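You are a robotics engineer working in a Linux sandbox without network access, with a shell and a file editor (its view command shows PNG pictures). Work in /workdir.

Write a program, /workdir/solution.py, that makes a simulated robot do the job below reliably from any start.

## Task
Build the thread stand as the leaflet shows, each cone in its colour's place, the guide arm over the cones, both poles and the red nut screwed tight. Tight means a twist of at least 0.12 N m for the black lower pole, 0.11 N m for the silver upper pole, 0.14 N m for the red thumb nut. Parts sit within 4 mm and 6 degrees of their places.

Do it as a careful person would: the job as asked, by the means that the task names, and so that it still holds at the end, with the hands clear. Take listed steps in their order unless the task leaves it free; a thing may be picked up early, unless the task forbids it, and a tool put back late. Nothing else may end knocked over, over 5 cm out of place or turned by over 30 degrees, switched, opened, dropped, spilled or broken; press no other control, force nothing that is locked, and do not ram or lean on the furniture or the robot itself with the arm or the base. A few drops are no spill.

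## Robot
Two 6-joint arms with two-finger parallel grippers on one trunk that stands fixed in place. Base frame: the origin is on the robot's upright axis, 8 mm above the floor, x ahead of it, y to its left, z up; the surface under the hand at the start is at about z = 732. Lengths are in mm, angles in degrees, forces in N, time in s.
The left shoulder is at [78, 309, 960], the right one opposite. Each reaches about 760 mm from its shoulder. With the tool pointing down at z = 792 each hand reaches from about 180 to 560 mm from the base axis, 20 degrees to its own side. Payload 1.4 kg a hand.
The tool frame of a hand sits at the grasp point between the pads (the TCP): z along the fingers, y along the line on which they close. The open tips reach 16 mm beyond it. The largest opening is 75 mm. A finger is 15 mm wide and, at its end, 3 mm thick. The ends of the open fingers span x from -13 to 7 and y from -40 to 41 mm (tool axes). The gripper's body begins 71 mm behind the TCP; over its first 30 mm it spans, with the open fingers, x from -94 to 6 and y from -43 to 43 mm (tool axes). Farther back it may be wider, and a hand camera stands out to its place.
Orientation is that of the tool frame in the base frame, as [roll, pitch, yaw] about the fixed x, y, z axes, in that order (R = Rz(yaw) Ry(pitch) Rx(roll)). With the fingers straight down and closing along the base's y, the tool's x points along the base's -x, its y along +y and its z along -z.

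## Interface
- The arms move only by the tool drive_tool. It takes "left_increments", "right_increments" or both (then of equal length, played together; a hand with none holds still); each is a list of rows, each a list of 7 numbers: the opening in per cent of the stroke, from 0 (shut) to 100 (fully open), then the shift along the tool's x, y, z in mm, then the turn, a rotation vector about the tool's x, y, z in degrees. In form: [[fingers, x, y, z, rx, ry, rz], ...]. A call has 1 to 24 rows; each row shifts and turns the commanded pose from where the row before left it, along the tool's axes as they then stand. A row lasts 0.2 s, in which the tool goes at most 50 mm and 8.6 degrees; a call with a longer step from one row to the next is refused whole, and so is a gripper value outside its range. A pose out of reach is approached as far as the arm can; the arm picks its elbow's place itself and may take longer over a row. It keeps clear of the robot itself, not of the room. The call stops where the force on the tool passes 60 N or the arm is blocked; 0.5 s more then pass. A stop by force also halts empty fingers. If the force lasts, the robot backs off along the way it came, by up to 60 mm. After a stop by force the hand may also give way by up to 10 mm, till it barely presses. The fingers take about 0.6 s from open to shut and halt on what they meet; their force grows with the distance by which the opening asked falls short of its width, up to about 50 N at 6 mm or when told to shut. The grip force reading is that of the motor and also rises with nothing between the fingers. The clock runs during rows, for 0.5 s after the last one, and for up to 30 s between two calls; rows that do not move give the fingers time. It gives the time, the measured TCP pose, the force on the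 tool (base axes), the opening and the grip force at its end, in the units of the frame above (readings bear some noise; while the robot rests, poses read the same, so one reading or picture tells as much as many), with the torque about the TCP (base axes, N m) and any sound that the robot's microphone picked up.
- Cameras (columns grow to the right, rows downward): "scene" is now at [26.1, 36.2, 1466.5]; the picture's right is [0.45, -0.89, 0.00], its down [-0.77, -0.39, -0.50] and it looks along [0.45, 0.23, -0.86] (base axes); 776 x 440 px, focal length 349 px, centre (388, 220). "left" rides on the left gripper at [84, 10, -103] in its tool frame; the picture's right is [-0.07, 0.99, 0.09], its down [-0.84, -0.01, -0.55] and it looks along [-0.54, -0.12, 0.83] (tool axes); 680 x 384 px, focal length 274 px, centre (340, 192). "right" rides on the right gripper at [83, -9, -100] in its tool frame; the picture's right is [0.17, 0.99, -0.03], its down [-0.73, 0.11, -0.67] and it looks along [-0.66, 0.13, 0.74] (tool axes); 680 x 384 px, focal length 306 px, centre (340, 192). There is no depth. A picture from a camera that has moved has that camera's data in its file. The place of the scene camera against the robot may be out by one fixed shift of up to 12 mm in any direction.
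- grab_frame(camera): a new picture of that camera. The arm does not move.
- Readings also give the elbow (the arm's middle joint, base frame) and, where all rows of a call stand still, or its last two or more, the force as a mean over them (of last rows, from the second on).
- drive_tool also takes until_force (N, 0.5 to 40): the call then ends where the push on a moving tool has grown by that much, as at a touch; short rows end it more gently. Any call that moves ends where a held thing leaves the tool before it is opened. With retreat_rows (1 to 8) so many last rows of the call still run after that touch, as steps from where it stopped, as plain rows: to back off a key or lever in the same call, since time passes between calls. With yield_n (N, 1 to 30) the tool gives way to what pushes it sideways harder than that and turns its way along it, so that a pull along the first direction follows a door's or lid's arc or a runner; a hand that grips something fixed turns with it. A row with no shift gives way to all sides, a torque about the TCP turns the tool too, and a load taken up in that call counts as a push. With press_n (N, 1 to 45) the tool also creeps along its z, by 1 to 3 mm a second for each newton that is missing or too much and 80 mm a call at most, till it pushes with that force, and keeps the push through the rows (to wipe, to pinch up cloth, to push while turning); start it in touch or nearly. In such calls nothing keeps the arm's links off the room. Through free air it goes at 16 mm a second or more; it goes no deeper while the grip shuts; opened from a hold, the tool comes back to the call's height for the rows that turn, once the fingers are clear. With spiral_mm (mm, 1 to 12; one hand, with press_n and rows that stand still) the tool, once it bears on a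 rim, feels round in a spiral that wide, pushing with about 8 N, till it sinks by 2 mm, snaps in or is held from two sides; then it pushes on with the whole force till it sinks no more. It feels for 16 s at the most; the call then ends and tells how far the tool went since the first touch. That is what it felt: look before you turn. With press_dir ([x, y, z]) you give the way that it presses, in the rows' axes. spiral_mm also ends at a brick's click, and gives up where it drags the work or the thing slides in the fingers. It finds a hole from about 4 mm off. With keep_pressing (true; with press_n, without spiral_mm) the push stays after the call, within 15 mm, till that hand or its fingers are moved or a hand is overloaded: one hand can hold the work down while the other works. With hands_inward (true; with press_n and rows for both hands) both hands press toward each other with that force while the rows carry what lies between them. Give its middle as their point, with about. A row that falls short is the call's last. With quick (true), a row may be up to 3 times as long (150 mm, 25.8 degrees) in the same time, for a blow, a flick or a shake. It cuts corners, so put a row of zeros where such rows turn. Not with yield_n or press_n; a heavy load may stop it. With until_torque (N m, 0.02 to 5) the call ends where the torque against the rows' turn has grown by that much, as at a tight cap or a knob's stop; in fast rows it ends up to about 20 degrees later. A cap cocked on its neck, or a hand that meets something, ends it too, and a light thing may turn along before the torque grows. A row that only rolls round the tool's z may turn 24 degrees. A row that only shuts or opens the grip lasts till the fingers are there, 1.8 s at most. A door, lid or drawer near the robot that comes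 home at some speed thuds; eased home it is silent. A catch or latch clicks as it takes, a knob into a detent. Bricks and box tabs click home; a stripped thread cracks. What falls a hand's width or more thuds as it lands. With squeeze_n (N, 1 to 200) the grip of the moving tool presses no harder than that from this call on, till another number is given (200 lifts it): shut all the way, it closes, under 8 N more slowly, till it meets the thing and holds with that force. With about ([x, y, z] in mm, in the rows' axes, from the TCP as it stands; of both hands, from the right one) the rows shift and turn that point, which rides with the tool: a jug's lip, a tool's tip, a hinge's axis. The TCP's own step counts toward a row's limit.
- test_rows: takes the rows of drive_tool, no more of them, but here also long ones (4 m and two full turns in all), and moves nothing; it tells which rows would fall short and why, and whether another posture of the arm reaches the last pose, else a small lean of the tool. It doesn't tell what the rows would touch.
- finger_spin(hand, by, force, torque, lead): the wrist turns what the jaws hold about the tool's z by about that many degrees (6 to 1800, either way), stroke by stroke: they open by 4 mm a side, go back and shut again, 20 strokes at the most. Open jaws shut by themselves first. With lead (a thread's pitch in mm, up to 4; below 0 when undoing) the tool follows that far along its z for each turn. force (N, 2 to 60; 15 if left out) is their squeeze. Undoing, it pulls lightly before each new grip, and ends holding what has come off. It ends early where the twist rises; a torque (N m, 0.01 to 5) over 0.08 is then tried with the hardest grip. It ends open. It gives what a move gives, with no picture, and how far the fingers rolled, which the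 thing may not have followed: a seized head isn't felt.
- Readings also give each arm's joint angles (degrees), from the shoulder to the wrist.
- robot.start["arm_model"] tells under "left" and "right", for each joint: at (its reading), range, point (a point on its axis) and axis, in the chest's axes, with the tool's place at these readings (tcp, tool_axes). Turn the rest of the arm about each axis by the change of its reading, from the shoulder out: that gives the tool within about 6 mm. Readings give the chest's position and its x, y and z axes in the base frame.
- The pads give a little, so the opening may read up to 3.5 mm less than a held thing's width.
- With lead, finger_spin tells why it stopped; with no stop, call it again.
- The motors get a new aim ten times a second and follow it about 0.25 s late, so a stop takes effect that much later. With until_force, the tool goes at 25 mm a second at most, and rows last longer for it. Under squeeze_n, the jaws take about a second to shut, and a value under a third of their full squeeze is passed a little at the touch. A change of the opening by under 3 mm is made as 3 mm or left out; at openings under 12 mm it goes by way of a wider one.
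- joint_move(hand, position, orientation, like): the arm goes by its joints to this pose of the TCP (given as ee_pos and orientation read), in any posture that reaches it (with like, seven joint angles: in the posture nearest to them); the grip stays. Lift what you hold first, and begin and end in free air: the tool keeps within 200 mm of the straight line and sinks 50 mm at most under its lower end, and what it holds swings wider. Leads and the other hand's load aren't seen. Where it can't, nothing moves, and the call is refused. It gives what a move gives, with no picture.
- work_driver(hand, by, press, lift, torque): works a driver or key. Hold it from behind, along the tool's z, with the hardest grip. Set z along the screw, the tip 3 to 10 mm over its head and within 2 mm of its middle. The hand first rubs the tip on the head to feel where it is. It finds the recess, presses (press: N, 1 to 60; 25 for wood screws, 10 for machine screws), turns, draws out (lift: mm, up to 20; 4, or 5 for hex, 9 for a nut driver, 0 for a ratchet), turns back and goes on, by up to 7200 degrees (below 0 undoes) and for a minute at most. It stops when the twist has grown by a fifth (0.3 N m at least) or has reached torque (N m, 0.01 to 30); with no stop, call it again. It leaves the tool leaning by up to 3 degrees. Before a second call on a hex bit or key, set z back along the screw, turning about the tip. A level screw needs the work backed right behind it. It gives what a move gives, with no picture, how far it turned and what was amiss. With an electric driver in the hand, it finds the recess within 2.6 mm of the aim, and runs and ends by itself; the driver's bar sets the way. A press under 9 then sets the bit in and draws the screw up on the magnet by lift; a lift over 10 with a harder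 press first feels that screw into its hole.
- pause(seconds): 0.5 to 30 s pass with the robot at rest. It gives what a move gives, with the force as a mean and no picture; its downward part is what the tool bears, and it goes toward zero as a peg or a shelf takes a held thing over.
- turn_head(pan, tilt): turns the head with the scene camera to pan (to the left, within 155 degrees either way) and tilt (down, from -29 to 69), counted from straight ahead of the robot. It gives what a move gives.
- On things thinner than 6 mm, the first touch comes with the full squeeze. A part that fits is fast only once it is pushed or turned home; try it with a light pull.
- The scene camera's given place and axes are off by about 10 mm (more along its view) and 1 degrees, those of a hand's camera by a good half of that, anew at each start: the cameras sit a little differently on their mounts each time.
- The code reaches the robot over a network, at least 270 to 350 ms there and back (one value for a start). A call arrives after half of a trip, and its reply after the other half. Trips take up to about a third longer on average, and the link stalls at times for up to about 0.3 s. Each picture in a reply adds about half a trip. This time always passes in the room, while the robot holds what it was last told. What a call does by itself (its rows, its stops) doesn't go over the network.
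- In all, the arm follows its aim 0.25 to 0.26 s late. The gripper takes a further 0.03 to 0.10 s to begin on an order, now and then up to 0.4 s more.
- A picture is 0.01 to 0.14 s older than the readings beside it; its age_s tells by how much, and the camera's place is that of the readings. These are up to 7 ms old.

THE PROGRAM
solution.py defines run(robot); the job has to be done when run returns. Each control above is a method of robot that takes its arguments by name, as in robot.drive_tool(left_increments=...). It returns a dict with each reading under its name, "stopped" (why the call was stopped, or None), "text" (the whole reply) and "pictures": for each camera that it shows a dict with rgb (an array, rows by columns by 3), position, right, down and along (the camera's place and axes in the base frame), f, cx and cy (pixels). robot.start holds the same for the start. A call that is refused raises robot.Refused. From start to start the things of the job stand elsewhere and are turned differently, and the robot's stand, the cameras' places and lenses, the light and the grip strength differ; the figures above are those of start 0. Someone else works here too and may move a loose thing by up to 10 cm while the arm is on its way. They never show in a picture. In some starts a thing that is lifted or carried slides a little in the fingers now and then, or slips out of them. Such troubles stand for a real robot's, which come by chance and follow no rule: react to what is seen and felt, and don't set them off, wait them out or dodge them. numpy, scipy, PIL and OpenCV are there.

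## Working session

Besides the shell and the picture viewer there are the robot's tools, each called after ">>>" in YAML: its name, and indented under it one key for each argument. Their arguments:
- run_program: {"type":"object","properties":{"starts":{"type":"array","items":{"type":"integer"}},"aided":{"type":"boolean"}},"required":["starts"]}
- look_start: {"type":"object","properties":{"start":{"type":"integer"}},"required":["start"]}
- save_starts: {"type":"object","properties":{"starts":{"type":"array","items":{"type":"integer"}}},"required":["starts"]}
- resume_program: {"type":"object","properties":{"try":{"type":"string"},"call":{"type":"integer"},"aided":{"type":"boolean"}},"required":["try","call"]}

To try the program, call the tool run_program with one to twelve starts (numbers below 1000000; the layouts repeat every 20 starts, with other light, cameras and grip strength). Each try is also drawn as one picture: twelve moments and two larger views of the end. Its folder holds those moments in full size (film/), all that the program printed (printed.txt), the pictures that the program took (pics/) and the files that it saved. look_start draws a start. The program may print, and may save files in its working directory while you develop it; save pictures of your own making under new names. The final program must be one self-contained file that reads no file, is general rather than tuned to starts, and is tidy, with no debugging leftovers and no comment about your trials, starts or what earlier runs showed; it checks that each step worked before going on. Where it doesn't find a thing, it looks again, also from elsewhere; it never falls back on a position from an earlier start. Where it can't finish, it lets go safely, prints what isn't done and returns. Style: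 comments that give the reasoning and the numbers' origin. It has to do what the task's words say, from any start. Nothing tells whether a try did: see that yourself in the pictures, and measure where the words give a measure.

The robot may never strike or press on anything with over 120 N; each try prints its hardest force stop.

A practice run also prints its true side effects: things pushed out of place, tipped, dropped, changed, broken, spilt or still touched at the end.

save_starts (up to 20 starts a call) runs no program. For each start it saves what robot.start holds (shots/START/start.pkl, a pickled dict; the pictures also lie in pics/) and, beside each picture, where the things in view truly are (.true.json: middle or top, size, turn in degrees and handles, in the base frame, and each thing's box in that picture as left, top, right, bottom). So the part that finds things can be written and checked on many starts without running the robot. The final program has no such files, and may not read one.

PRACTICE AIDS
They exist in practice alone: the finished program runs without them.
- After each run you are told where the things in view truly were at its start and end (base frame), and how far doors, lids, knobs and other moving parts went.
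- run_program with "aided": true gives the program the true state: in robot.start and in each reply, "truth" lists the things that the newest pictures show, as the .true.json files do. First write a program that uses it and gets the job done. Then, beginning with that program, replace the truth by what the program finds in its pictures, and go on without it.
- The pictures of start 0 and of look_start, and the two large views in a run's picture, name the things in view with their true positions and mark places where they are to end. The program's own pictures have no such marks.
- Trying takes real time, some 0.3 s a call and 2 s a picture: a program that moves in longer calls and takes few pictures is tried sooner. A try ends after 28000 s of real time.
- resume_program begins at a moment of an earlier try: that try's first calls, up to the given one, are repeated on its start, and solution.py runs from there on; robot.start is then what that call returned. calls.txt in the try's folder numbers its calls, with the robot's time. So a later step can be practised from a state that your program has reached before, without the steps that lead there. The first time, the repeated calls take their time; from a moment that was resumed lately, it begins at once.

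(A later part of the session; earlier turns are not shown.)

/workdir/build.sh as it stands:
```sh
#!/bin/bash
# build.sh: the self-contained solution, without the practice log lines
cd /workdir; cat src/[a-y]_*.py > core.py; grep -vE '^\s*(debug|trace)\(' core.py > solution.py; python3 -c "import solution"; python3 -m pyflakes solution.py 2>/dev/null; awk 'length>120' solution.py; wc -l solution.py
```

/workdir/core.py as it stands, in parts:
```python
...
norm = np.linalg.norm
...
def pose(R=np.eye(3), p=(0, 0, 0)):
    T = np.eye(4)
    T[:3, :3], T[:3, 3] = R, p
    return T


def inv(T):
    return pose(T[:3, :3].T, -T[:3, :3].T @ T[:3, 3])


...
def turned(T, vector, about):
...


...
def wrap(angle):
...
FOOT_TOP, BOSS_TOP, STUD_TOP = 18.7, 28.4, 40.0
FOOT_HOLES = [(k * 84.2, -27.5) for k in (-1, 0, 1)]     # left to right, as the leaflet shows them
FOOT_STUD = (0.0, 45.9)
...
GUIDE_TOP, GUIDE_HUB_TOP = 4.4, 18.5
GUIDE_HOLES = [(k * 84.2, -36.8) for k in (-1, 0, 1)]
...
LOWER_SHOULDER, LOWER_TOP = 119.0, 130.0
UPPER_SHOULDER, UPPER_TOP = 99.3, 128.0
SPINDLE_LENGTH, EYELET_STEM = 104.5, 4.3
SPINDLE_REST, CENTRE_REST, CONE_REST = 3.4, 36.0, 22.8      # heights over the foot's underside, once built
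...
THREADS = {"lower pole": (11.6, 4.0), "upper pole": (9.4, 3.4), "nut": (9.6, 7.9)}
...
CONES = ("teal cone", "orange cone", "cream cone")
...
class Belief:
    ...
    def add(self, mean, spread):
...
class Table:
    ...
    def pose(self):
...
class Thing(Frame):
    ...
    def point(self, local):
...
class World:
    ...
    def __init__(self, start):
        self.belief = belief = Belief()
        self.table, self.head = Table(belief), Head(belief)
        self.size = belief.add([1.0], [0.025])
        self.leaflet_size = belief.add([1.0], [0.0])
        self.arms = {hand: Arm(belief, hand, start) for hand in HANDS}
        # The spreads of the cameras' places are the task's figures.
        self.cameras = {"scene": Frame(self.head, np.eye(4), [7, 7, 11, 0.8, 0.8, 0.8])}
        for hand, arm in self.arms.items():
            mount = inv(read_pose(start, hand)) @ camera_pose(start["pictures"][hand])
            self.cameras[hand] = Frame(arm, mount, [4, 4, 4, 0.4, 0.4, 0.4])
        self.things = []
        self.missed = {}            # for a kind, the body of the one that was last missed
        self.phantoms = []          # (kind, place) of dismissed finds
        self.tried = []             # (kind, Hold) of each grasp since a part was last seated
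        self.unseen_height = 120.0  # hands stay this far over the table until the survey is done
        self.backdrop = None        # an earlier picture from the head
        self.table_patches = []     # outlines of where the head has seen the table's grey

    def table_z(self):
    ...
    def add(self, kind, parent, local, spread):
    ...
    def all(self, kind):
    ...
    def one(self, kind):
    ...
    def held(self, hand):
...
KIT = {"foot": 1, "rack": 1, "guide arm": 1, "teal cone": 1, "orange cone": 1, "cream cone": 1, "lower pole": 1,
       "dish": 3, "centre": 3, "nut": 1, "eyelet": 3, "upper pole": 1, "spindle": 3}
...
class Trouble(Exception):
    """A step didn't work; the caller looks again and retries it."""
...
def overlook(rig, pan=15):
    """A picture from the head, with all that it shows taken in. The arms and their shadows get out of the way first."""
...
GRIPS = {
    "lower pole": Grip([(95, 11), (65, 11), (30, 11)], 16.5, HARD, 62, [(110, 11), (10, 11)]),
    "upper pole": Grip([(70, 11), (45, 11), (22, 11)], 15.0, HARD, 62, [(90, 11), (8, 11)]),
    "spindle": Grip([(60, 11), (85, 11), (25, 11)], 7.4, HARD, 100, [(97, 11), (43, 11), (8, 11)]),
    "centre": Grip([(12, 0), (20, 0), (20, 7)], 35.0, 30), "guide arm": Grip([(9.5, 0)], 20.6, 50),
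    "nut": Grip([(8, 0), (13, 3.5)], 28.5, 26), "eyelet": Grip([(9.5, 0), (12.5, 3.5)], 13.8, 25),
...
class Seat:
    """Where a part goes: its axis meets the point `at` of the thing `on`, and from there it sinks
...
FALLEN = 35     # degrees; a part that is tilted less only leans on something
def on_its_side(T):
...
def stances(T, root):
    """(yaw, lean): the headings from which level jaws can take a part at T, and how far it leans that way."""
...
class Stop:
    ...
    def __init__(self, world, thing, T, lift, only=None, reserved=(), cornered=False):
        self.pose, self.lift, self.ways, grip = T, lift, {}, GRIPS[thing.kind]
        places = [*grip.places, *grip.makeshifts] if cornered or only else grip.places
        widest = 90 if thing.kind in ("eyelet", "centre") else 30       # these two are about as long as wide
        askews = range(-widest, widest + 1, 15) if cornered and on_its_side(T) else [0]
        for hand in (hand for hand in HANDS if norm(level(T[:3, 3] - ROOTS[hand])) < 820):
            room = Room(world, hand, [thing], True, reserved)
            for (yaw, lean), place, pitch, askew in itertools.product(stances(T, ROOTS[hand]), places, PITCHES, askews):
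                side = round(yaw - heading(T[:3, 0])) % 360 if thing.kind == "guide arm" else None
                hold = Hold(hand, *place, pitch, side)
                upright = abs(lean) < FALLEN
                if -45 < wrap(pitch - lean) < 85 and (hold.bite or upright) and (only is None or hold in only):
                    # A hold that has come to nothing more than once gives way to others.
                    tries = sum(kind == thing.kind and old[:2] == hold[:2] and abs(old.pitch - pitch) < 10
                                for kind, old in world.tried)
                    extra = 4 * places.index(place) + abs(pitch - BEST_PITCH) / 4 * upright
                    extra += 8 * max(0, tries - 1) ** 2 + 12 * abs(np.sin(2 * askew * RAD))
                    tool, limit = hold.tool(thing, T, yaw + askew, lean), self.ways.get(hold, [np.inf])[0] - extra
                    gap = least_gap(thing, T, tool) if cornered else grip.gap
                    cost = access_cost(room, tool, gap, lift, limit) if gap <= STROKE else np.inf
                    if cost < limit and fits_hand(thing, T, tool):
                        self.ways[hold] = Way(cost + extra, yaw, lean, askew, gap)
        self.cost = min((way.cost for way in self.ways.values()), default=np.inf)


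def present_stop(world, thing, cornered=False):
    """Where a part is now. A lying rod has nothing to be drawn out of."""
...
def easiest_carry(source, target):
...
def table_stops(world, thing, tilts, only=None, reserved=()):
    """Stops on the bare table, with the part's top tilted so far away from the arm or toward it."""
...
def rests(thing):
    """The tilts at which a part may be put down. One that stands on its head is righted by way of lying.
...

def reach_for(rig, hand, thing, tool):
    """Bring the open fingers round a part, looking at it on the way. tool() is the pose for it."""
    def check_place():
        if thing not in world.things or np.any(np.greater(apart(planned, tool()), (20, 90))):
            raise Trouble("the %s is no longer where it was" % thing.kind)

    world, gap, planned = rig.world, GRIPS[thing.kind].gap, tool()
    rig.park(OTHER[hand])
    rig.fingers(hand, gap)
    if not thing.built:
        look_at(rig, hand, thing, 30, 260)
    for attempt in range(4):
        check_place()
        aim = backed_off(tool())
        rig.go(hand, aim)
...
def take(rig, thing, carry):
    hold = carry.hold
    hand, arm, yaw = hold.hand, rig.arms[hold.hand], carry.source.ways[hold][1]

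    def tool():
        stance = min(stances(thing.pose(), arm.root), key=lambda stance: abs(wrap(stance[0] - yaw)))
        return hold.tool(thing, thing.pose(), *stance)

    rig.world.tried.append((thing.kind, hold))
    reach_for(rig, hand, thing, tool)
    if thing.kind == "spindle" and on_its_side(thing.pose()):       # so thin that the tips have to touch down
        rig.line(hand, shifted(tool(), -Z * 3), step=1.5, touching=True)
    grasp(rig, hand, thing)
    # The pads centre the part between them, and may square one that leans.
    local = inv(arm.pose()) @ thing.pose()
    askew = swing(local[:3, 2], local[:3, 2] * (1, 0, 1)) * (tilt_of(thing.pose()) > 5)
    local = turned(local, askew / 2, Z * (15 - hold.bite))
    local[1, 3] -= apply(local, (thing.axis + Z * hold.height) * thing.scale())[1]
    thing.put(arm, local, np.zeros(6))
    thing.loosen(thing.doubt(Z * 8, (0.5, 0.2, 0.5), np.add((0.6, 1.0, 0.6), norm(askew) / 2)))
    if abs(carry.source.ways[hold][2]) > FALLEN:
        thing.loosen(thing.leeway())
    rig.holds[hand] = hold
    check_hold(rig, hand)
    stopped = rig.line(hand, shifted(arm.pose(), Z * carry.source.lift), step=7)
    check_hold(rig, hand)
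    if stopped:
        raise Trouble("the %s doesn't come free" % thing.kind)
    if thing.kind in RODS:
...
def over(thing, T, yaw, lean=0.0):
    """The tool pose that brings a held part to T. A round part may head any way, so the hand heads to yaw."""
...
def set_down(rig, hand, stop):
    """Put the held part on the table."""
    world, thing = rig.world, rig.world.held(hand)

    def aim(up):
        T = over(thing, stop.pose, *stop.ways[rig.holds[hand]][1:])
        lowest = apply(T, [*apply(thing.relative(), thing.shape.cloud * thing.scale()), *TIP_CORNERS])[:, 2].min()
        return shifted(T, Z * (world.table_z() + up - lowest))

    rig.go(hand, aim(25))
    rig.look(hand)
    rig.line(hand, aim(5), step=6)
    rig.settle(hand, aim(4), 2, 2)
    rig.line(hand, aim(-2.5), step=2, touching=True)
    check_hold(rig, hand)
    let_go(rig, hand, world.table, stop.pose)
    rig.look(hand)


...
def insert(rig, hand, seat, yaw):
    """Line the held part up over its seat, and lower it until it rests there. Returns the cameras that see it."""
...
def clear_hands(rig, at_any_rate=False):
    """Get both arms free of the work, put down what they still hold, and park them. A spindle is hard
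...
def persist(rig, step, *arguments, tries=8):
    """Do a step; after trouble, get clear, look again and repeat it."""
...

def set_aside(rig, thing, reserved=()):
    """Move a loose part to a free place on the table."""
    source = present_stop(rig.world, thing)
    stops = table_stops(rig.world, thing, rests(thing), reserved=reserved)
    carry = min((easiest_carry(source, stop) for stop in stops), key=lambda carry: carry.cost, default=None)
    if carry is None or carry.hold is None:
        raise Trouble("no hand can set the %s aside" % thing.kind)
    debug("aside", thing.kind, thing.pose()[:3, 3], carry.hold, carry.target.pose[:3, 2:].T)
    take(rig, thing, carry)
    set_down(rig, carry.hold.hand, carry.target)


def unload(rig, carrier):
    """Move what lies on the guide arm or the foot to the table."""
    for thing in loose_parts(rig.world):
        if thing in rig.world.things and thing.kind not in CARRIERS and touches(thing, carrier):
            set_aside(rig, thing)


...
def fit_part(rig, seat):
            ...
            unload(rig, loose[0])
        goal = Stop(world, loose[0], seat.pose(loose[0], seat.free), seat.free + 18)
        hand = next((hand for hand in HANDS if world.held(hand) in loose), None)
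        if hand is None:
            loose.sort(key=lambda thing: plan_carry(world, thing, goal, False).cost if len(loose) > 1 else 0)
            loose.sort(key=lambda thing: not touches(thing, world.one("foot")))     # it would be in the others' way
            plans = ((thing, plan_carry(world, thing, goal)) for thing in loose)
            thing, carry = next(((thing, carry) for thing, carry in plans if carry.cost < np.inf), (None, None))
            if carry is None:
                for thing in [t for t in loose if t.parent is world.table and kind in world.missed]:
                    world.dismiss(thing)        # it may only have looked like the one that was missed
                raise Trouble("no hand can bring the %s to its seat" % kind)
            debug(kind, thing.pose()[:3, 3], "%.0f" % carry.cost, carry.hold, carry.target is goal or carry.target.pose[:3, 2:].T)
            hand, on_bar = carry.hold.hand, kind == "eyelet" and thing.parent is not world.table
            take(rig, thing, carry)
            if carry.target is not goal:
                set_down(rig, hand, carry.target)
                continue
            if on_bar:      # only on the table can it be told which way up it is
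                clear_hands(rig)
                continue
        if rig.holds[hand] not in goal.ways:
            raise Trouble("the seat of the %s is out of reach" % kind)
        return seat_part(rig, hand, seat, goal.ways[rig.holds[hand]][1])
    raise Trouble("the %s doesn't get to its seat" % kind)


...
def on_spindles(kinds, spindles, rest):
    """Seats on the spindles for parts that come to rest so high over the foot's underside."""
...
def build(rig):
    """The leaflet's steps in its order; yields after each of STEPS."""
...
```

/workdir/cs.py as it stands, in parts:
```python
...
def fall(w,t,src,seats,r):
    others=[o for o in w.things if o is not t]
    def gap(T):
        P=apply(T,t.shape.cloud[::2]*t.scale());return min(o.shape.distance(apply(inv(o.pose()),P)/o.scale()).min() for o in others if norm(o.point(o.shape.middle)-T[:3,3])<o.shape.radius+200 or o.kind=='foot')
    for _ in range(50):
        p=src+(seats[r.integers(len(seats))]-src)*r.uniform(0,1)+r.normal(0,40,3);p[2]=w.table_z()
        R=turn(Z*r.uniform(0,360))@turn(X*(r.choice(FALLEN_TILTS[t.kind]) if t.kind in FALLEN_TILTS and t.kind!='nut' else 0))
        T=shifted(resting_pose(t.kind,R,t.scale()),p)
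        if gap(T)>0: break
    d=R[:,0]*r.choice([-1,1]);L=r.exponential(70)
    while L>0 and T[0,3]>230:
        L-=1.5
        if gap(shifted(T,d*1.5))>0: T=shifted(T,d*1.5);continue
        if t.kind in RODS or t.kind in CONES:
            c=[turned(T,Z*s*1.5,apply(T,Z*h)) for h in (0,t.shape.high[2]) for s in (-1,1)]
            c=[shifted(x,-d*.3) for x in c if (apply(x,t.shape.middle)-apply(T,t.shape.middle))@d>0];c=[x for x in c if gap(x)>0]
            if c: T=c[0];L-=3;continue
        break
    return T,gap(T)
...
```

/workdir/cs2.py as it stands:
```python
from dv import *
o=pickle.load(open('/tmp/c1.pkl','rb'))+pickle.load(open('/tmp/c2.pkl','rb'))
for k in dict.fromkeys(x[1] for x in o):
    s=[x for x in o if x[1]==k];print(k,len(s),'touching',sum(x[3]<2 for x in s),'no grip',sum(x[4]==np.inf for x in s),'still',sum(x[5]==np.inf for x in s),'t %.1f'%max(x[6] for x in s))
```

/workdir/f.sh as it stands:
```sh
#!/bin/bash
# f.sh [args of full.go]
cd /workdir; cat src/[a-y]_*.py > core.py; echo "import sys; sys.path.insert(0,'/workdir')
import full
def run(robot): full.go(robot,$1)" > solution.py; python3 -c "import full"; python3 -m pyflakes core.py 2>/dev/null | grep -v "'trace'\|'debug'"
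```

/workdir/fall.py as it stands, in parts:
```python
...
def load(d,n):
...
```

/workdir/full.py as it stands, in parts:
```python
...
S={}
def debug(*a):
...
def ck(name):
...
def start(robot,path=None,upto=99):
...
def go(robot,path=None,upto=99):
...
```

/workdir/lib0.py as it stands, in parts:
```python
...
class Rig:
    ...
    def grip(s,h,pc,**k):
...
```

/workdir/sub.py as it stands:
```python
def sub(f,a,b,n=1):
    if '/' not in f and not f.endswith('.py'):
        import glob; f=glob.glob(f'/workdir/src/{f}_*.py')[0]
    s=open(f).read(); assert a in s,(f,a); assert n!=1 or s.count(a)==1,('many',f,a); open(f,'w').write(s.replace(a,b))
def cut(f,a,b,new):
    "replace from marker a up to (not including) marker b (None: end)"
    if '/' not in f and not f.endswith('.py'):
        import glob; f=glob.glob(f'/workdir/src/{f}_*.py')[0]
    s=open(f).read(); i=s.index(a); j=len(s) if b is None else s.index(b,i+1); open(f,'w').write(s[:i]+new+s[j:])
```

View /workdir/m.png

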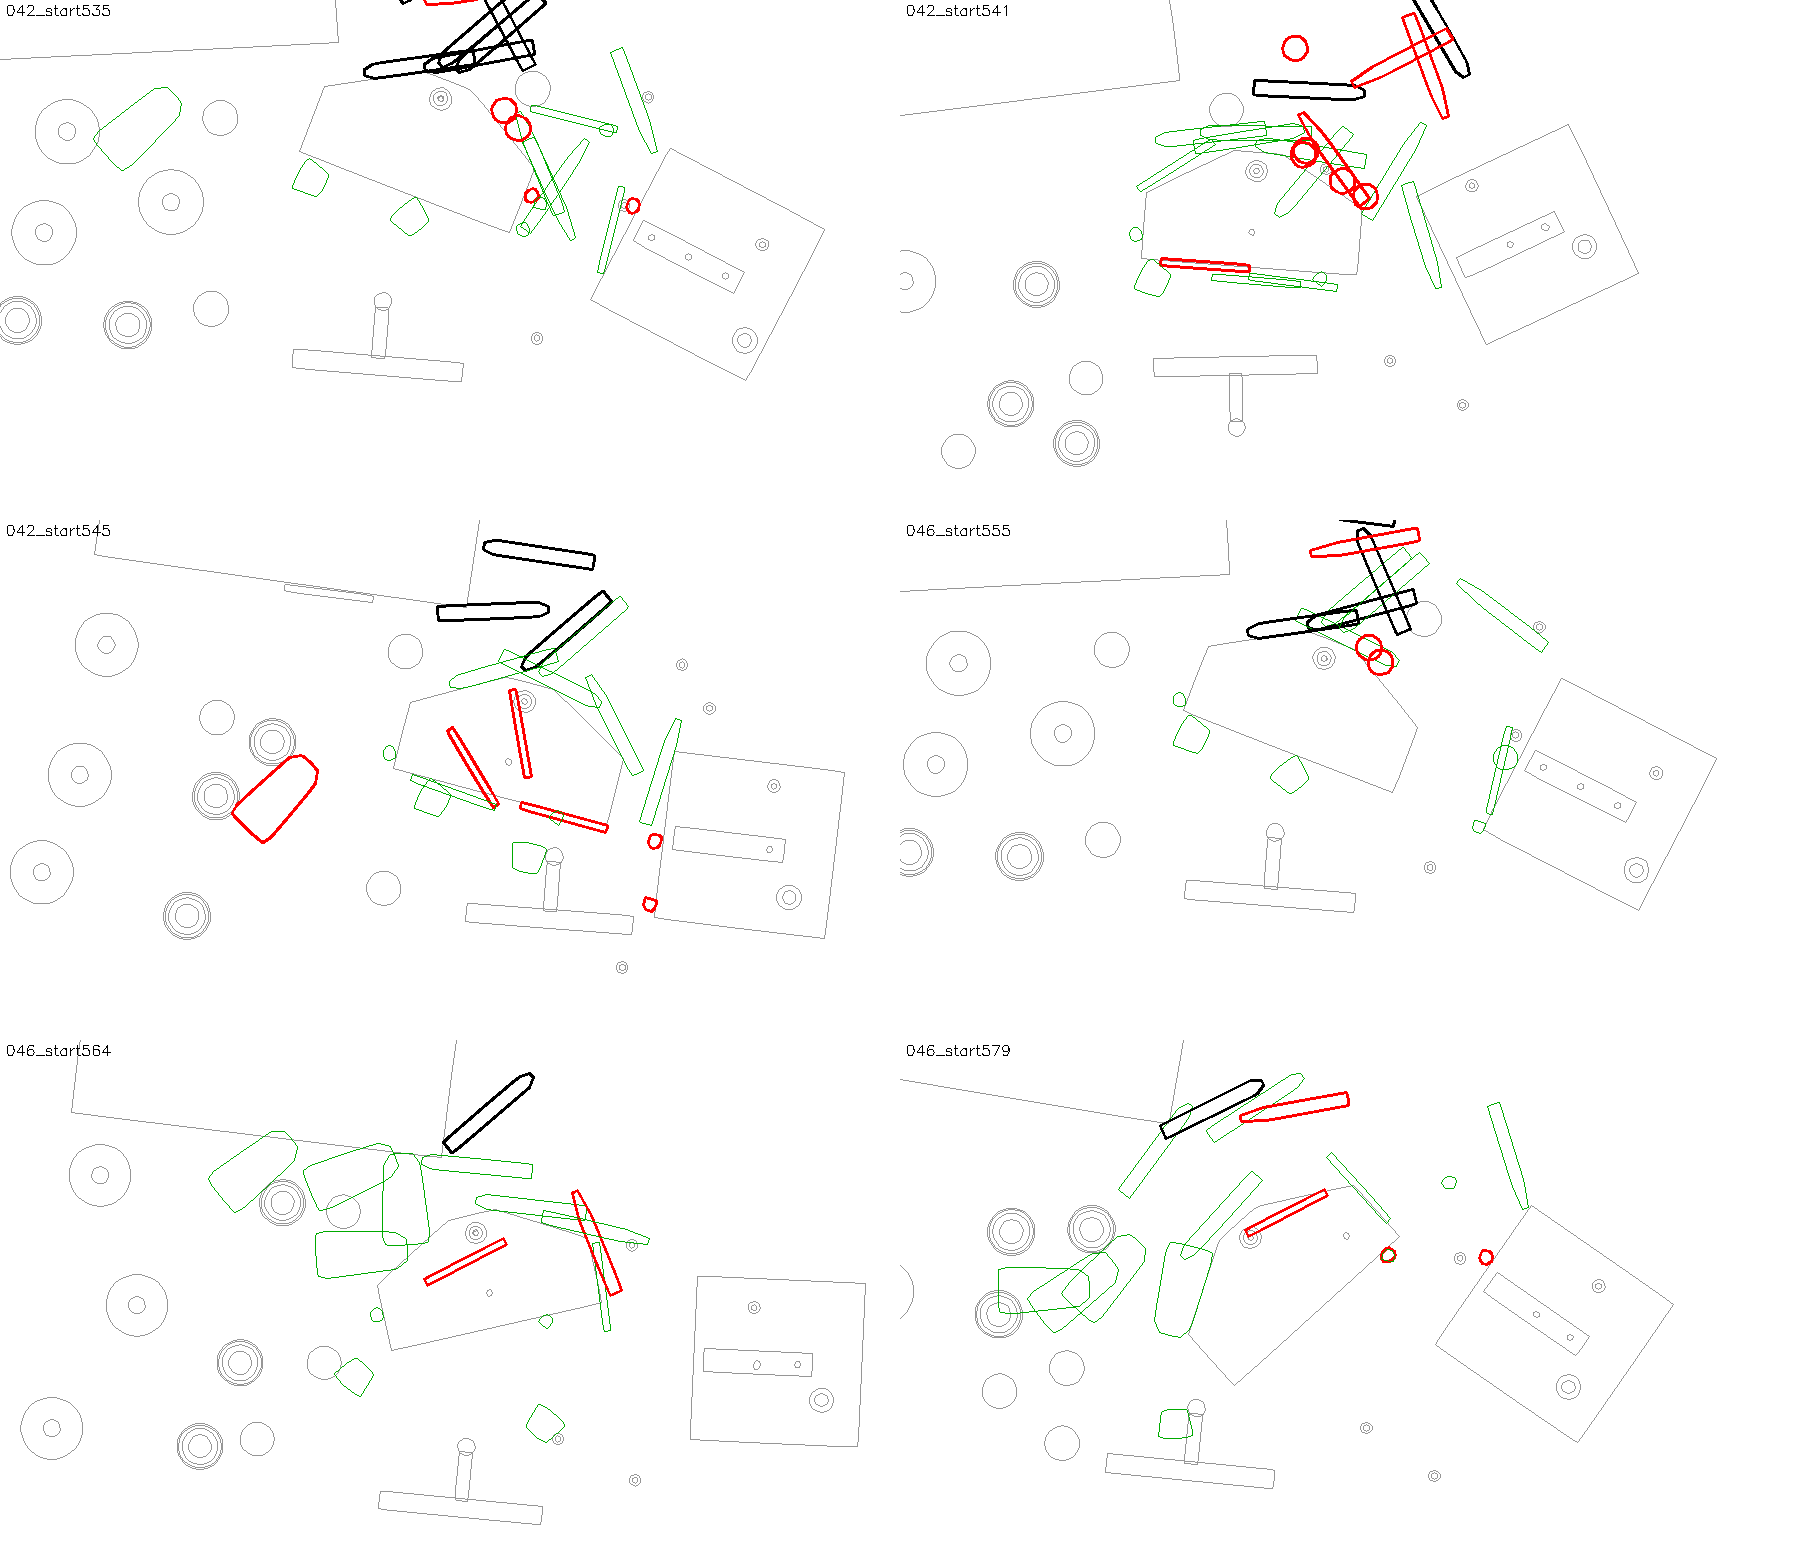

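```bash
cd /workdir && sed -n '/^def refit/,/^def keep_up/p' src/e_find.py | head -75; sed -n '/^def possible_poses/,/^def likeliest/p' src/e_find.py | head -50;  sed -n '/^def find_fallen/,/^def [a-z]*_[a-z]*(w.*shots/p' src/e_find.py | head -50
```

```text
def refit(world, view, thing):
    """Try whether the picture agrees clearly better if the thing has moved a little.
    In a hand it may have slid farther; to believe that takes a still better fit."""
    before, match, support = world.belief.P, thing.match, thing.support
    held = isinstance(thing.parent, Arm)

    def better(t):
        if held:    # too dark there to go by colour; but had it slid very far, it would have fallen out
            return t.support > support + gain and apart(t.home, t.relative())[0] < 0.6 * t.shape.radius
        likely = plausible if t.parent is world.table else has_colour
        return t.support > support + gain and t.match > 0.7 and likely(world, view, t)

    for width, gain in ((1, 0.15), (2.7, 0.3))[:1 + (held and support < 0.65)]:
        world.belief.P = before.copy()
        thing.loosen(width * thing.leeway())
        if world.fit(view, [thing], world.blockers(), better):
            thing.absorb()
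            return True
    world.belief.P, thing.match, thing.support = before, match, support
    return False


def follow_slide(world, view, rod):
    """A rod that has slid down in the fingers still lies on its old side edges. So see whether they run on below it."""
    eye, P = view.camera.pose()[:3, 3], rod.point(np.outer(np.arange(1, 46), -Z))
    side = unit(np.cross(P[-1] - P[0], P[0] - eye)) * rod.shape.solids[0].r0 * rod.scale()
    left, right = view.project(P - side), view.project(P + side)
    others = paint(view, bodies_of([t for t in world.things if t.kind in RODS and t is not rod]), 2)
    shows = world.visible(P, eye, world.blockers(), rod)
    for uv in (left, right):
        offset, weight = view.nearest_edges(uv, unit(right - left), 1.0)
        shows &= (np.abs(offset) < 1.2) & (weight > 0.4) & view.inside(uv) & ~others[pixels_of(view, uv)]
    run = np.cumsum(shows - 0.6)
    if run.max() > 1.8:     # some 5 mm of edges; a smaller slide is within the fit's reach
        debug("slid", rod.kind, run.argmax() + 1, "%.1f" % run.max())
        rod.local = rod.home = rod.local @ pose(p=-Z * (run.argmax() + 1))
        rod.loosen(0.5 * rod.leeway()[:, 6:])
        world.fit(view, [rod], world.blockers())


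def relocate(world, view, carrier):
    """Look all over a picture for the foot or the rack. If it shows better elsewhere, what is on it goes along."""
    load = [t for t in loose_parts(world) if touches(t, carrier) and t.pose()[2, 3] > world.table_z() + 15]
    family = [t for t in world.things if t.root() is carrier] + load
    world.things = [t for t in world.things if t not in family]
    before = world.belief.x.copy(), world.belief.P.copy()
    twin = find_one(world, view, carrier.kind)
    if twin:
        motion = twin.relative() @ inv(carrier.relative())
        world.forget(twin)
        world.belief.x, world.belief.P = before
        debug("  twin %.2f>%.2f" % (carrier.support, twin.support), "%.1f mm %.1f deg" % apart(motion @ carrier.relative(), carrier.relative()))
        for thing in family if twin.support > carrier.support + 0.08 else ():
            if thing.parent is world.table:
                thing.put(world.table, motion @ thing.relative(), lying(2, thing is carrier))
    world.things = family + world.things


def follow_stand(world, view):
    """A push or a twist can slide the foot, which by then is partly hidden. Try whether it and the parts
    that sit fast on it agree better with a picture if they have moved as a whole."""
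    belief, foot, fits = world.belief, world.one("foot"), []
    parts = [t for t in world.things if t.parent is foot and t.kind not in ("guide arm", "eyelet")]
    homes = [shifted(t.home, Z * (t.local - t.home)[2, 3] * (t.kind in THREADS)) for t in parts]
    before, places = (belief.x, belief.P), [t.local for t in parts]
    for thing, home in zip(parts, homes):
        thing.local = home
    blockers = world.blockers()
    shown = [t for t in [foot, *parts] if world.outline(view, t, blockers)]
    for width in (0.05, 1, 2.5) if foot in shown else ():
        belief.x, belief.P = before[0].copy(), np.zeros_like(before[1])
        foot.loosen(width * lying(3, 4, 0))
        world.fit(view, shown, blockers)
        fits.append((np.mean([t.support for t in shown + [foot] * 2]), foot.relative()))
    belief.x, belief.P = before
def possible_poses(world, shots, thing):
    """The ways in which a part can rest about where it is believed to be, for likeliest_pose."""
    kind, T, view = thing.kind, thing.pose(), shots[0][0]
    if kind in STEEL:
        merit, fallen = likeliest_rod(world, shots, thing)
        debug(" rod %.2f" % merit)
        merit *= within_reach(world, apply(fallen, thing.shape.middle), 12)     # the table's edge has stripes too
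        return ([(fallen, abs(tilt_of(fallen) - 90) > 1)] * int(merit > 0.5)
                + [(T, False)] * int(tilt_of(T) < 5 and kind != "spindle"))
    blob = cv2.boundingRect(paint(view, bodies_of([thing])).astype(np.uint8))
    mask = colour_mask(world, view, kind).astype(np.float32) * (kind in COLOURS)
    turns = [turn(Z * heading(T[:3, 0]))] if kind in CARRIERS else resting_turns(kind, True)
    return [(T, True)] + [(T, False) for _, T in best_overlap(world, view, kind, mask, 0 * mask, blob, turns)]


def find_by_change(world, view, kind):
    """White and steel have no colour of their own, so look for their shape in what has changed."""
    known = bodies_of([t for t in world.things if t.kind not in CARRIERS]) + world.robot_bodies()
    unknown = paint(view, known, 2) | ~world.backdrop[1]
    for T in guess_by_patches(world, view, kind, view.changed, unknown, True):
        thing = world.add(kind, world.table, inv(world.table.pose()) @ T, freedom(kind, T, 3))
        # A dropped rod rolls by up to 30 cm; a change much farther off is something else.
        if not is_phantom(world, thing) and (kind not in world.missed or apart(T, world.missed[kind][1])[0] < 450):
            view.camera, thing.sighting = Still(view.camera), view
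            return thing
        world.forget(thing)
    return None


def find_one(world, view, kind, fallen=False):
    """Look in a picture for one more thing of a kind; add it to the world if it is there."""
    vague = kind in CARRIERS or fallen and kind not in COLOURS
    others = [t for t in world.things if t.kind not in CARRIERS or vague or t.kind == "rack" and kind in CONES]
    unknown = paint(view, bodies_of(others) + world.robot_bodies(), 1)
    if kind == "centre" and not fallen:
        guesses = guess_centres(world, view, unknown)
    else:
        guesses = guess_by_patches(world, view, kind, colour_mask(world, view, kind), unknown, fallen)
    for T, leaning in itertools.product(guesses[:5], (False, True)[:1 + fallen]):
        # The rack's board is square, so its holes and block have to tell its front.
        spins = (0, 90, 180, 270) if kind == "rack" else (0,)
        spin = min(spins, key=lambda spin: abs(wrap(heading(T[:3, 1]) + spin)))
        ray = view.camera.pose()[:3, 3] - T[:3, 3]
        T = shifted(T @ pose(turn(Z * spin)), 9 * leaning * unit(ray))
        thing = try_pose(world, view, kind, T, freedom(kind, T, 2 + 0.004 * norm(ray), leaning))
        if thing:
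            return thing
    return None


def find_fallen(world, view, kind):
    """The same for a thing that may lie on any face."""
    if kind not in COLOURS and view.changed is not None:
        return find_by_change(world, view, kind) or "pole" in kind and find_on_rack(world, view, kind)
    return find_one(world, view, kind, fallen=True) or "pole" in kind and find_on_rack(world, view, kind)


def find_leaflet(world, view):
    """Slide the leaflet's pattern of ink and paper over the table behind the foot."""
    ink = on_leaflet([(-130, 232), (-150, 238), (-170, 240), (-185, 240), (135, 60), (150, 65), (172, 65), (185, 60),
                      (145, 35), (175, 35), (-55, 218), (40, 222), (70, 217), (150, 224), (180, 217), (-165, 128),
                      (-140, 122), (-70, 126), (-40, 120)])
    paper = on_leaflet([(u, v) for u in (-195, -95, 10, 95, 205) for v in (272, 95)]
                       + [(60, 308), (120, 308), (190, 308), (-160, 205), (160, 18), (100, 45), (-110, 45),
                          (10, 45), (105, 150), (205, 150), (10, 150)])
    light = cv2.GaussianBlur(tones(world, view)[..., 0], (0, 0), 1.2)
    foot, C, guesses = world.one("foot").pose()[:3, 3], view.camera.pose(), []
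    places = foot + np.array(list(itertools.product(range(40, 400, 7), range(-350, 550, 7), [0])))
    for yaw, size in itertools.product(range(-122, -57, 4), np.arange(0.76, 1.07, 0.05)):
        R = turn(Z * yaw)
        dark, bright = (sample(light, view.project(places[:, None] + P @ R.T * size, C)) for P in (ink, paper))
        contrast = bright.mean(1) - 2 * bright.std(1) - np.maximum(dark, -0.9).mean(1)
        guesses.append((contrast.max(), size, pose(R, level(places[contrast.argmax()]))))
    for _, size, T in sorted(guesses, key=lambda guess: -guess[0])[:3]:
        world.belief.reset(world.leaflet_size, size, [0.025])
        leaflet = world.add("leaflet", world.table, T, lying(8, 3, 2, 0.5))
        if world.fit(view, [leaflet], world.blockers(), lambda t: t.match > 0.75):
            break
        world.forget(leaflet)


def read_colour_order(world, view):
    """The cones from left to right, from step 6 and from the picture of the finished stand.
    None unless one order fits clearly best."""
    leaflet, tone = world.one("leaflet"), tones(world, view)
    printed = {"teal cone": (-0.7, 0.0), "orange cone": (0.6, -0.5), "cream cone": (0.05, -0.2)}
    misfits = dict.fromkeys(itertools.permutations(CONES), 0.0)
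    for spots in ([(-77.5, 164), (-53.5, 160), (-30.5, 156)], [(34.5, 46), (54.5, 42.5), (72, 39)]):
        P = leaflet.point(on_leaflet(spots))
        uv = np.round(view.project(P)).astype(int)
        if (view.inside(uv) & world.visible(P, view.camera.pose()[:3, 3], world.blockers(), leaflet)).all():
            for order in misfits:
                misfits[order] += np.sum((tone[uv[:, 1], uv[:, 0], 1:] - [printed[cone] for cone in order]) ** 2)
    first, second = sorted(misfits, key=misfits.get)[:2]
    return first if misfits[second] - misfits[first] > 0.2 else None


def find_on_rack(world, view, kind):
    """The poles mirror the rack, so there they show by their edges rather than their colour.
    They stand behind its block, one on either side."""
```

```bash
cd /workdir && cat > /tmp/e2.py <<'EOF'
import sys; sys.path.insert(0,'/workdir')
from sub import *
sub('h','else 30       # these two','else 60       # these two')
sub('i','''def reach_for(rig, hand, thing, tool):
    """Bring the open fingers round a part, looking at it on the way. tool() is the pose for it."""''','''def reach_for(rig, hand, thing, tool, gap):
    """Bring the fingers, open by gap, round a part, looking at it on the way. tool() is the pose for it."""''')
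sub('i','world, gap, planned = rig.world, GRIPS[thing.kind].gap, tool()','world, planned = rig.world, tool()')
sub('i','''    hand, arm, yaw = hold.hand, rig.arms[hold.hand], carry.source.ways[hold][1]

    def tool():
        stance = min(stances(thing.pose(), arm.root), key=lambda stance: abs(wrap(stance[0] - yaw)))
        return hold.tool(thing, thing.pose(), *stance)

    rig.world.tried.append((thing.kind, hold))
    reach_for(rig, hand, thing, tool)
''','''    hand, arm, way = hold.hand, rig.arms[hold.hand], carry.source.ways[hold]

    def tool():
        yaw, lean = min(stances(thing.pose(), arm.root), key=lambda stance: abs(wrap(stance[0] - way.yaw)))
        return hold.tool(thing, thing.pose(), yaw + way.askew, lean)

    rig.world.tried.append((thing.kind, hold))
    reach_for(rig, hand, thing, tool, way.gap)
''')
sub('i','''    # The pads centre the part between them, and may square one that leans.
    local = inv(arm.pose()) @ thing.pose()
''','''    # The pads centre the part between them, turn one that lies askew, and may square one that leans.
    local = inv(arm.pose()) @ turned(thing.pose(), Z * way.askew, thing.point(thing.axis + Z * hold.height))
''')
sub('i','abs(carry.source.ways[hold][2]) > FALLEN','abs(way.lean) > FALLEN')
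sub('i','''    world, thing = rig.world, rig.world.held(hand)

    def aim(up):
        T = over(thing, stop.pose, *stop.ways[rig.holds[hand]][1:])''','''    world, thing, way = rig.world, rig.world.held(hand), stop.ways[rig.holds[hand]]

    def aim(up):
        T = over(thing, stop.pose, way.yaw, way.lean)''')
sub('i','    reach_for(rig, hand, thing, tool)\n    lead,','    reach_for(rig, hand, thing, tool, grip.gap)\n    lead,')
cut('j','def set_aside','def unload','''def set_aside(rig, thing, reserved=()):
    """Move a loose part to a free place on the table. A makeshift grip is too unsure to stand one up with."""
    for cornered in (False, True):
        source = present_stop(rig.world, thing, cornered)
        tilts = rests(thing)[-1:] if cornered and on_its_side(source.pose) else rests(thing)
        stops = table_stops(rig.world, thing, tilts, source.ways, reserved)
        carry = min((easiest_carry(source, stop) for stop in stops), key=lambda carry: carry.cost, default=None)
        if carry and carry.hold:
            debug("aside", thing.kind, cornered, thing.pose()[:3, 3], carry.hold, source.ways[carry.hold], carry.target.pose[:3, 2:].T)
            take(rig, thing, carry)
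            return set_down(rig, carry.hold.hand, carry.target)
    raise Trouble("no hand can set the %s aside" % thing.kind)


''')
sub('j','''            if carry is None:
                for thing in''','''            if carry is None and kind in world.cornered:        # a second search has come to the same
                world.cornered.remove(kind)
                set_aside(rig, min(loose, key=lambda thing: present_stop(world, thing, True).cost))
                continue
            if carry is None:
                world.cornered.add(kind)
                for thing in''')
sub('j','goal.ways[rig.holds[hand]][1])','goal.ways[rig.holds[hand]].yaw)')
sub('d','''        self.tried = [] ''','''        self.cornered = set()       # the kinds of which a part was last found where no proper grip gets at it
        self.tried = [] ''')
EOF
python3 /tmp/e2.py && grep -n "ways\[" src/*.py | cut -c1-170; ./build.sh && python3 lint.py
sed -i 's/if gap(T)>0: break/if gap(T)>0 and w.one("foot").shape.distance(apply(inv(w.one("foot").pose()),apply(T,t.shape.cloud[::5])+Z*2)).min()>0 and w.one("foot").shape.distance(apply(inv(w.one("foot").pose()),p[None])*(1,1,0)+Z*5).min()>0: break/' cs.py
time (timeout 550 python3 cs.py /tmp/c1.pkl 042_start535 042_start541 042_start545 & timeout 550 python3 cs.py /tmp/c2.pkl 046_start555 046_start564 046_start579; wait); python3 cs2.py; python3 cs3.py
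```

```text
src/e_find.py:346:        P = middles[:, None] + ways[:, None] * along[:, None]
src/e_find.py:363:        places, ways = places[best] + noise[0] + 3 * noise[1, :, :1] * ways[best], unit(ways[best] + noise[2] / 50)
src/h_plan.py:158:                        self.ways[hold] = Way(cost + extra, yaw, lean, askew, gap)
src/h_plan.py:176:    costs = {hold: way.cost + target.ways[hold].cost for hold, way in source.ways.items() if hold in target.ways}
src/i_skills.py:69:    hand, arm, way = hold.hand, rig.arms[hold.hand], carry.source.ways[hold]
src/i_skills.py:127:    world, thing, way = rig.world, rig.world.held(hand), stop.ways[rig.holds[hand]]
src/j_main.py:59:            debug("aside", thing.kind, cornered, thing.pose()[:3, 3], carry.hold, source.ways[carry.hold], carry.target.pose[:3, 2:].T)
src/j_main.py:209:        return seat_part(rig, hand, seat, goal.ways[rig.holds[hand]].yaw)
3076 solution.py
unused globals []
lower pole 48 touching 22 no grip 38 still 15 t 1.9
spindle 48 touching 28 no grip 15 still 5 t 3.8
dish 48 touching 17 no grip 0 still 0 t 0.0
centre 48 touching 14 no grip 10 still 0 t 1.6
cream cone 48 touching 13 no grip 10 still 1 t 2.0
upper pole 48 touching 29 no grip 18 still 7 t 1.9
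nut 48 touching 26 no grip 8 still 7 t 1.5
eyelet 48 touching 15 no grip 19 still 6 t 1.0
real	2m26.987s
user	4m44.710s
sys	0m0.141s
```

View /workdir/m.png

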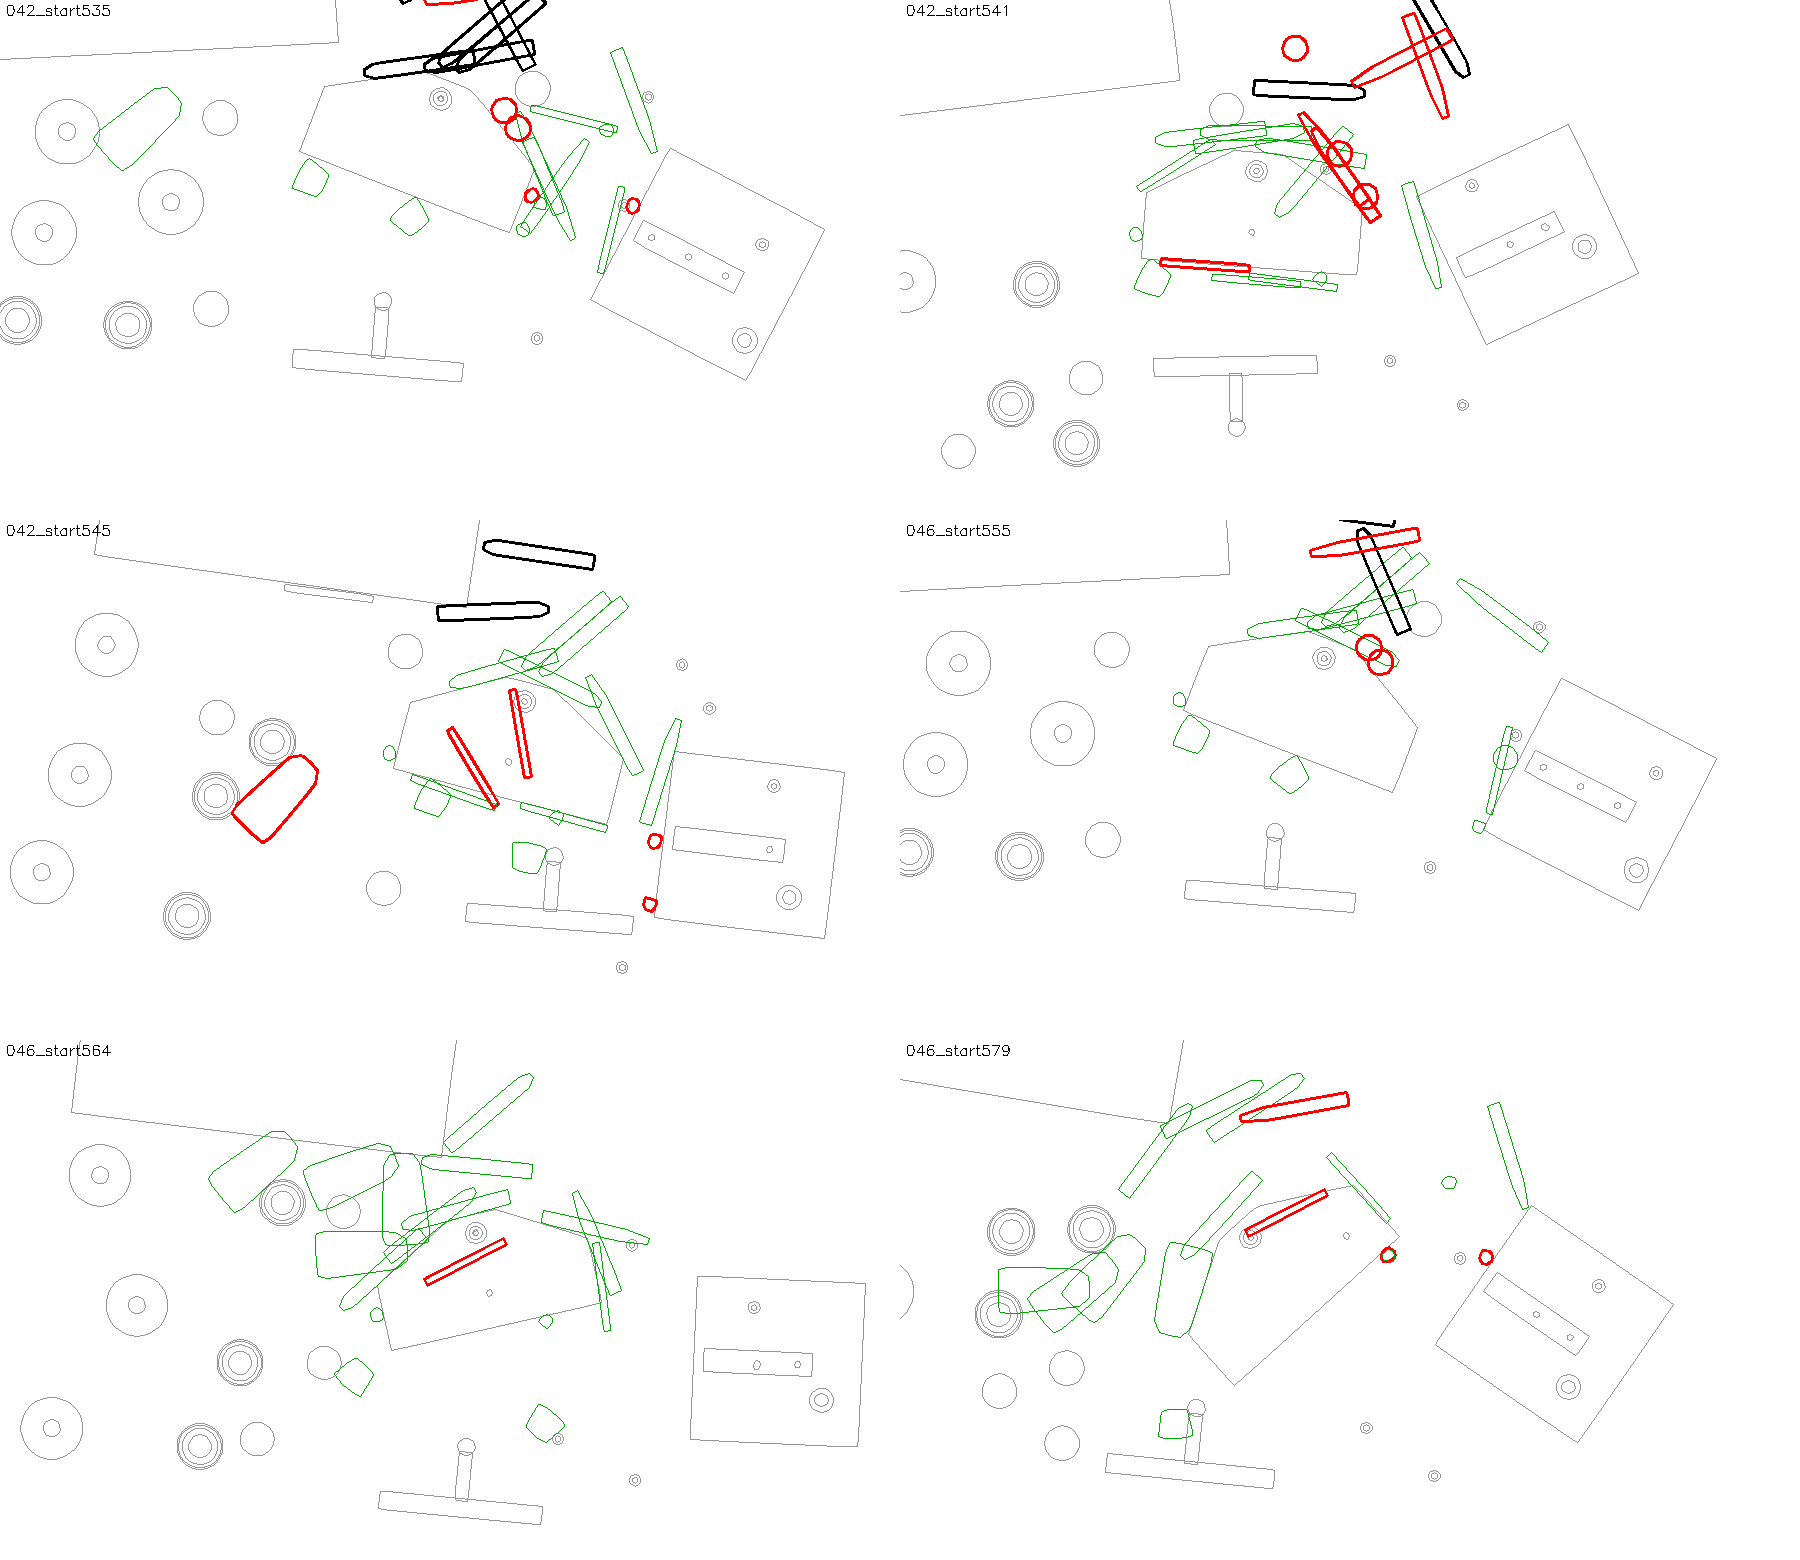

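```bash
cd /workdir && ls runs/047_start581/pics | head -4; python3 - <<'EOF'
import json,glob
f=sorted(glob.glob('/workdir/runs/047_start581/pics/*left.json'))[0];print(f,json.load(open(f)))
EOF
df -h /workdir | tail -1; du -sh runs
```

```text
000_left.json
000_left.png
000_right.json
000_right.png
/workdir/runs/047_start581/pics/000_left.json {'position': [188.8, 459.2, 1058.6], 'right': [0.1152, 0.9931, 0.0237], 'down': [0.8115, -0.1078, 0.5743], 'along': [0.5729, -0.0469, -0.8182], 'f': 267.6, 'cx': 340.0, 'cy': 192.0, 'age_s': 0.031}
/dev/vda        252G   14G   68G  17% /
6.5G	runs
```

```bash
cd /workdir && cat >> full.py <<'EOF'
# many forced drops, without dishes and without screwing; a failed step is noted and skipped
def corner(robot,counts,plain=()):
    if any(norm(np.subtract(robot.start['pictures']['left']['position'],p))<1.5 for p in plain): return go(robot,None,18)
    rig=start(robot);w=rig.world;left=[0];_t=core.take;_sa=core.set_aside;aside=[0]
    def t(rig,thing,carry):
        _t(rig,thing,carry)
        if left[0] and not aside[0] and carry.target.pose[2,3]>w.table_z()+2 and not on_its_side(carry.target.pose): left[0]-=1;S['armed']=carry.hold.hand
    def sa(rig,thing,*a):
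        aside[0]=1
        try: ck('aside');return _sa(rig,thing,*a)
        finally: aside[0]=0
    core.take=t;core.set_aside=sa
    def fit(seat,n):
        left[0]=n;S['armed']=None
        try: return core.persist(rig,core.fit_part,seat,tries=5+2*n)
        except Exception as e:
            debug('FAILED',seat.kind,traceback.format_exc()[-600:] if not isinstance(e,Trouble) else e);print('failed',rig.robot.n,seat.kind,repr(e)[:70]);ck('failed')
            try: clear_hands(rig,True)
            except Trouble: pass
            if len(w.all(seat.kind))<KIT[seat.kind]: KIT[seat.kind]-=1;w.missed.pop(seat.kind,None)
    b=core.build(rig);next(b);foot=w.one('foot');c=counts
    lower=fit(Seat('lower pole',foot,(*FOOT_STUD,STUD_TOP),*THREADS['lower pole']),c['lower'])
    if lower: core.persist(rig,core.screw,lower,Seat('lower pole',foot,(*FOOT_STUD,STUD_TOP),*THREADS['lower pole']),3.0)
    sp=[s for at,n in zip(FOOT_HOLES,c['spindle']) for s in [fit(Seat('spindle',foot,(*at,FOOT_TOP),FOOT_TOP-SPINDLE_REST),n)] if s]
    for s,n in zip(on_spindles(['centre']*3,sp,FOOT_TOP),c['centre']): fit(s,n)
    for s,n in zip(on_spindles(CONES,sp,FOOT_TOP),c['cone']): fit(s,n)
    seat=lower and Seat('upper pole',lower,Z*LOWER_TOP,*THREADS['upper pole']);upper=lower and fit(seat,c['upper'])
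    if upper:
        core.persist(rig,core.screw,upper,seat,2.5)
        guide=fit(Seat('guide arm',upper,Z*UPPER_TOP,UPPER_TOP-UPPER_SHOULDER),c['guide'])
        fit(Seat('nut',upper,Z*UPPER_TOP,*THREADS['nut']),c['nut'])
        for at,n in zip(GUIDE_HOLES,c['eyelet']) if guide else (): fit(Seat('eyelet',guide,(*at,GUIDE_TOP),EYELET_STEM),n)
    clear_hands(rig,True);overlook(rig);ck('end')
EOF
./f.sh; cat > solution.py <<'EOF'
import sys; sys.path.insert(0,'/workdir')
import full
def run(robot): full.corner(robot,dict(lower=1,spindle=[0,0,1],centre=[2],cone=[1,1,1],upper=1,guide=0,nut=1,eyelet=[2]),[(188.8,459.2,1058.6)])
EOF
python3 -c "import solution"
```

```text
(no output)
```

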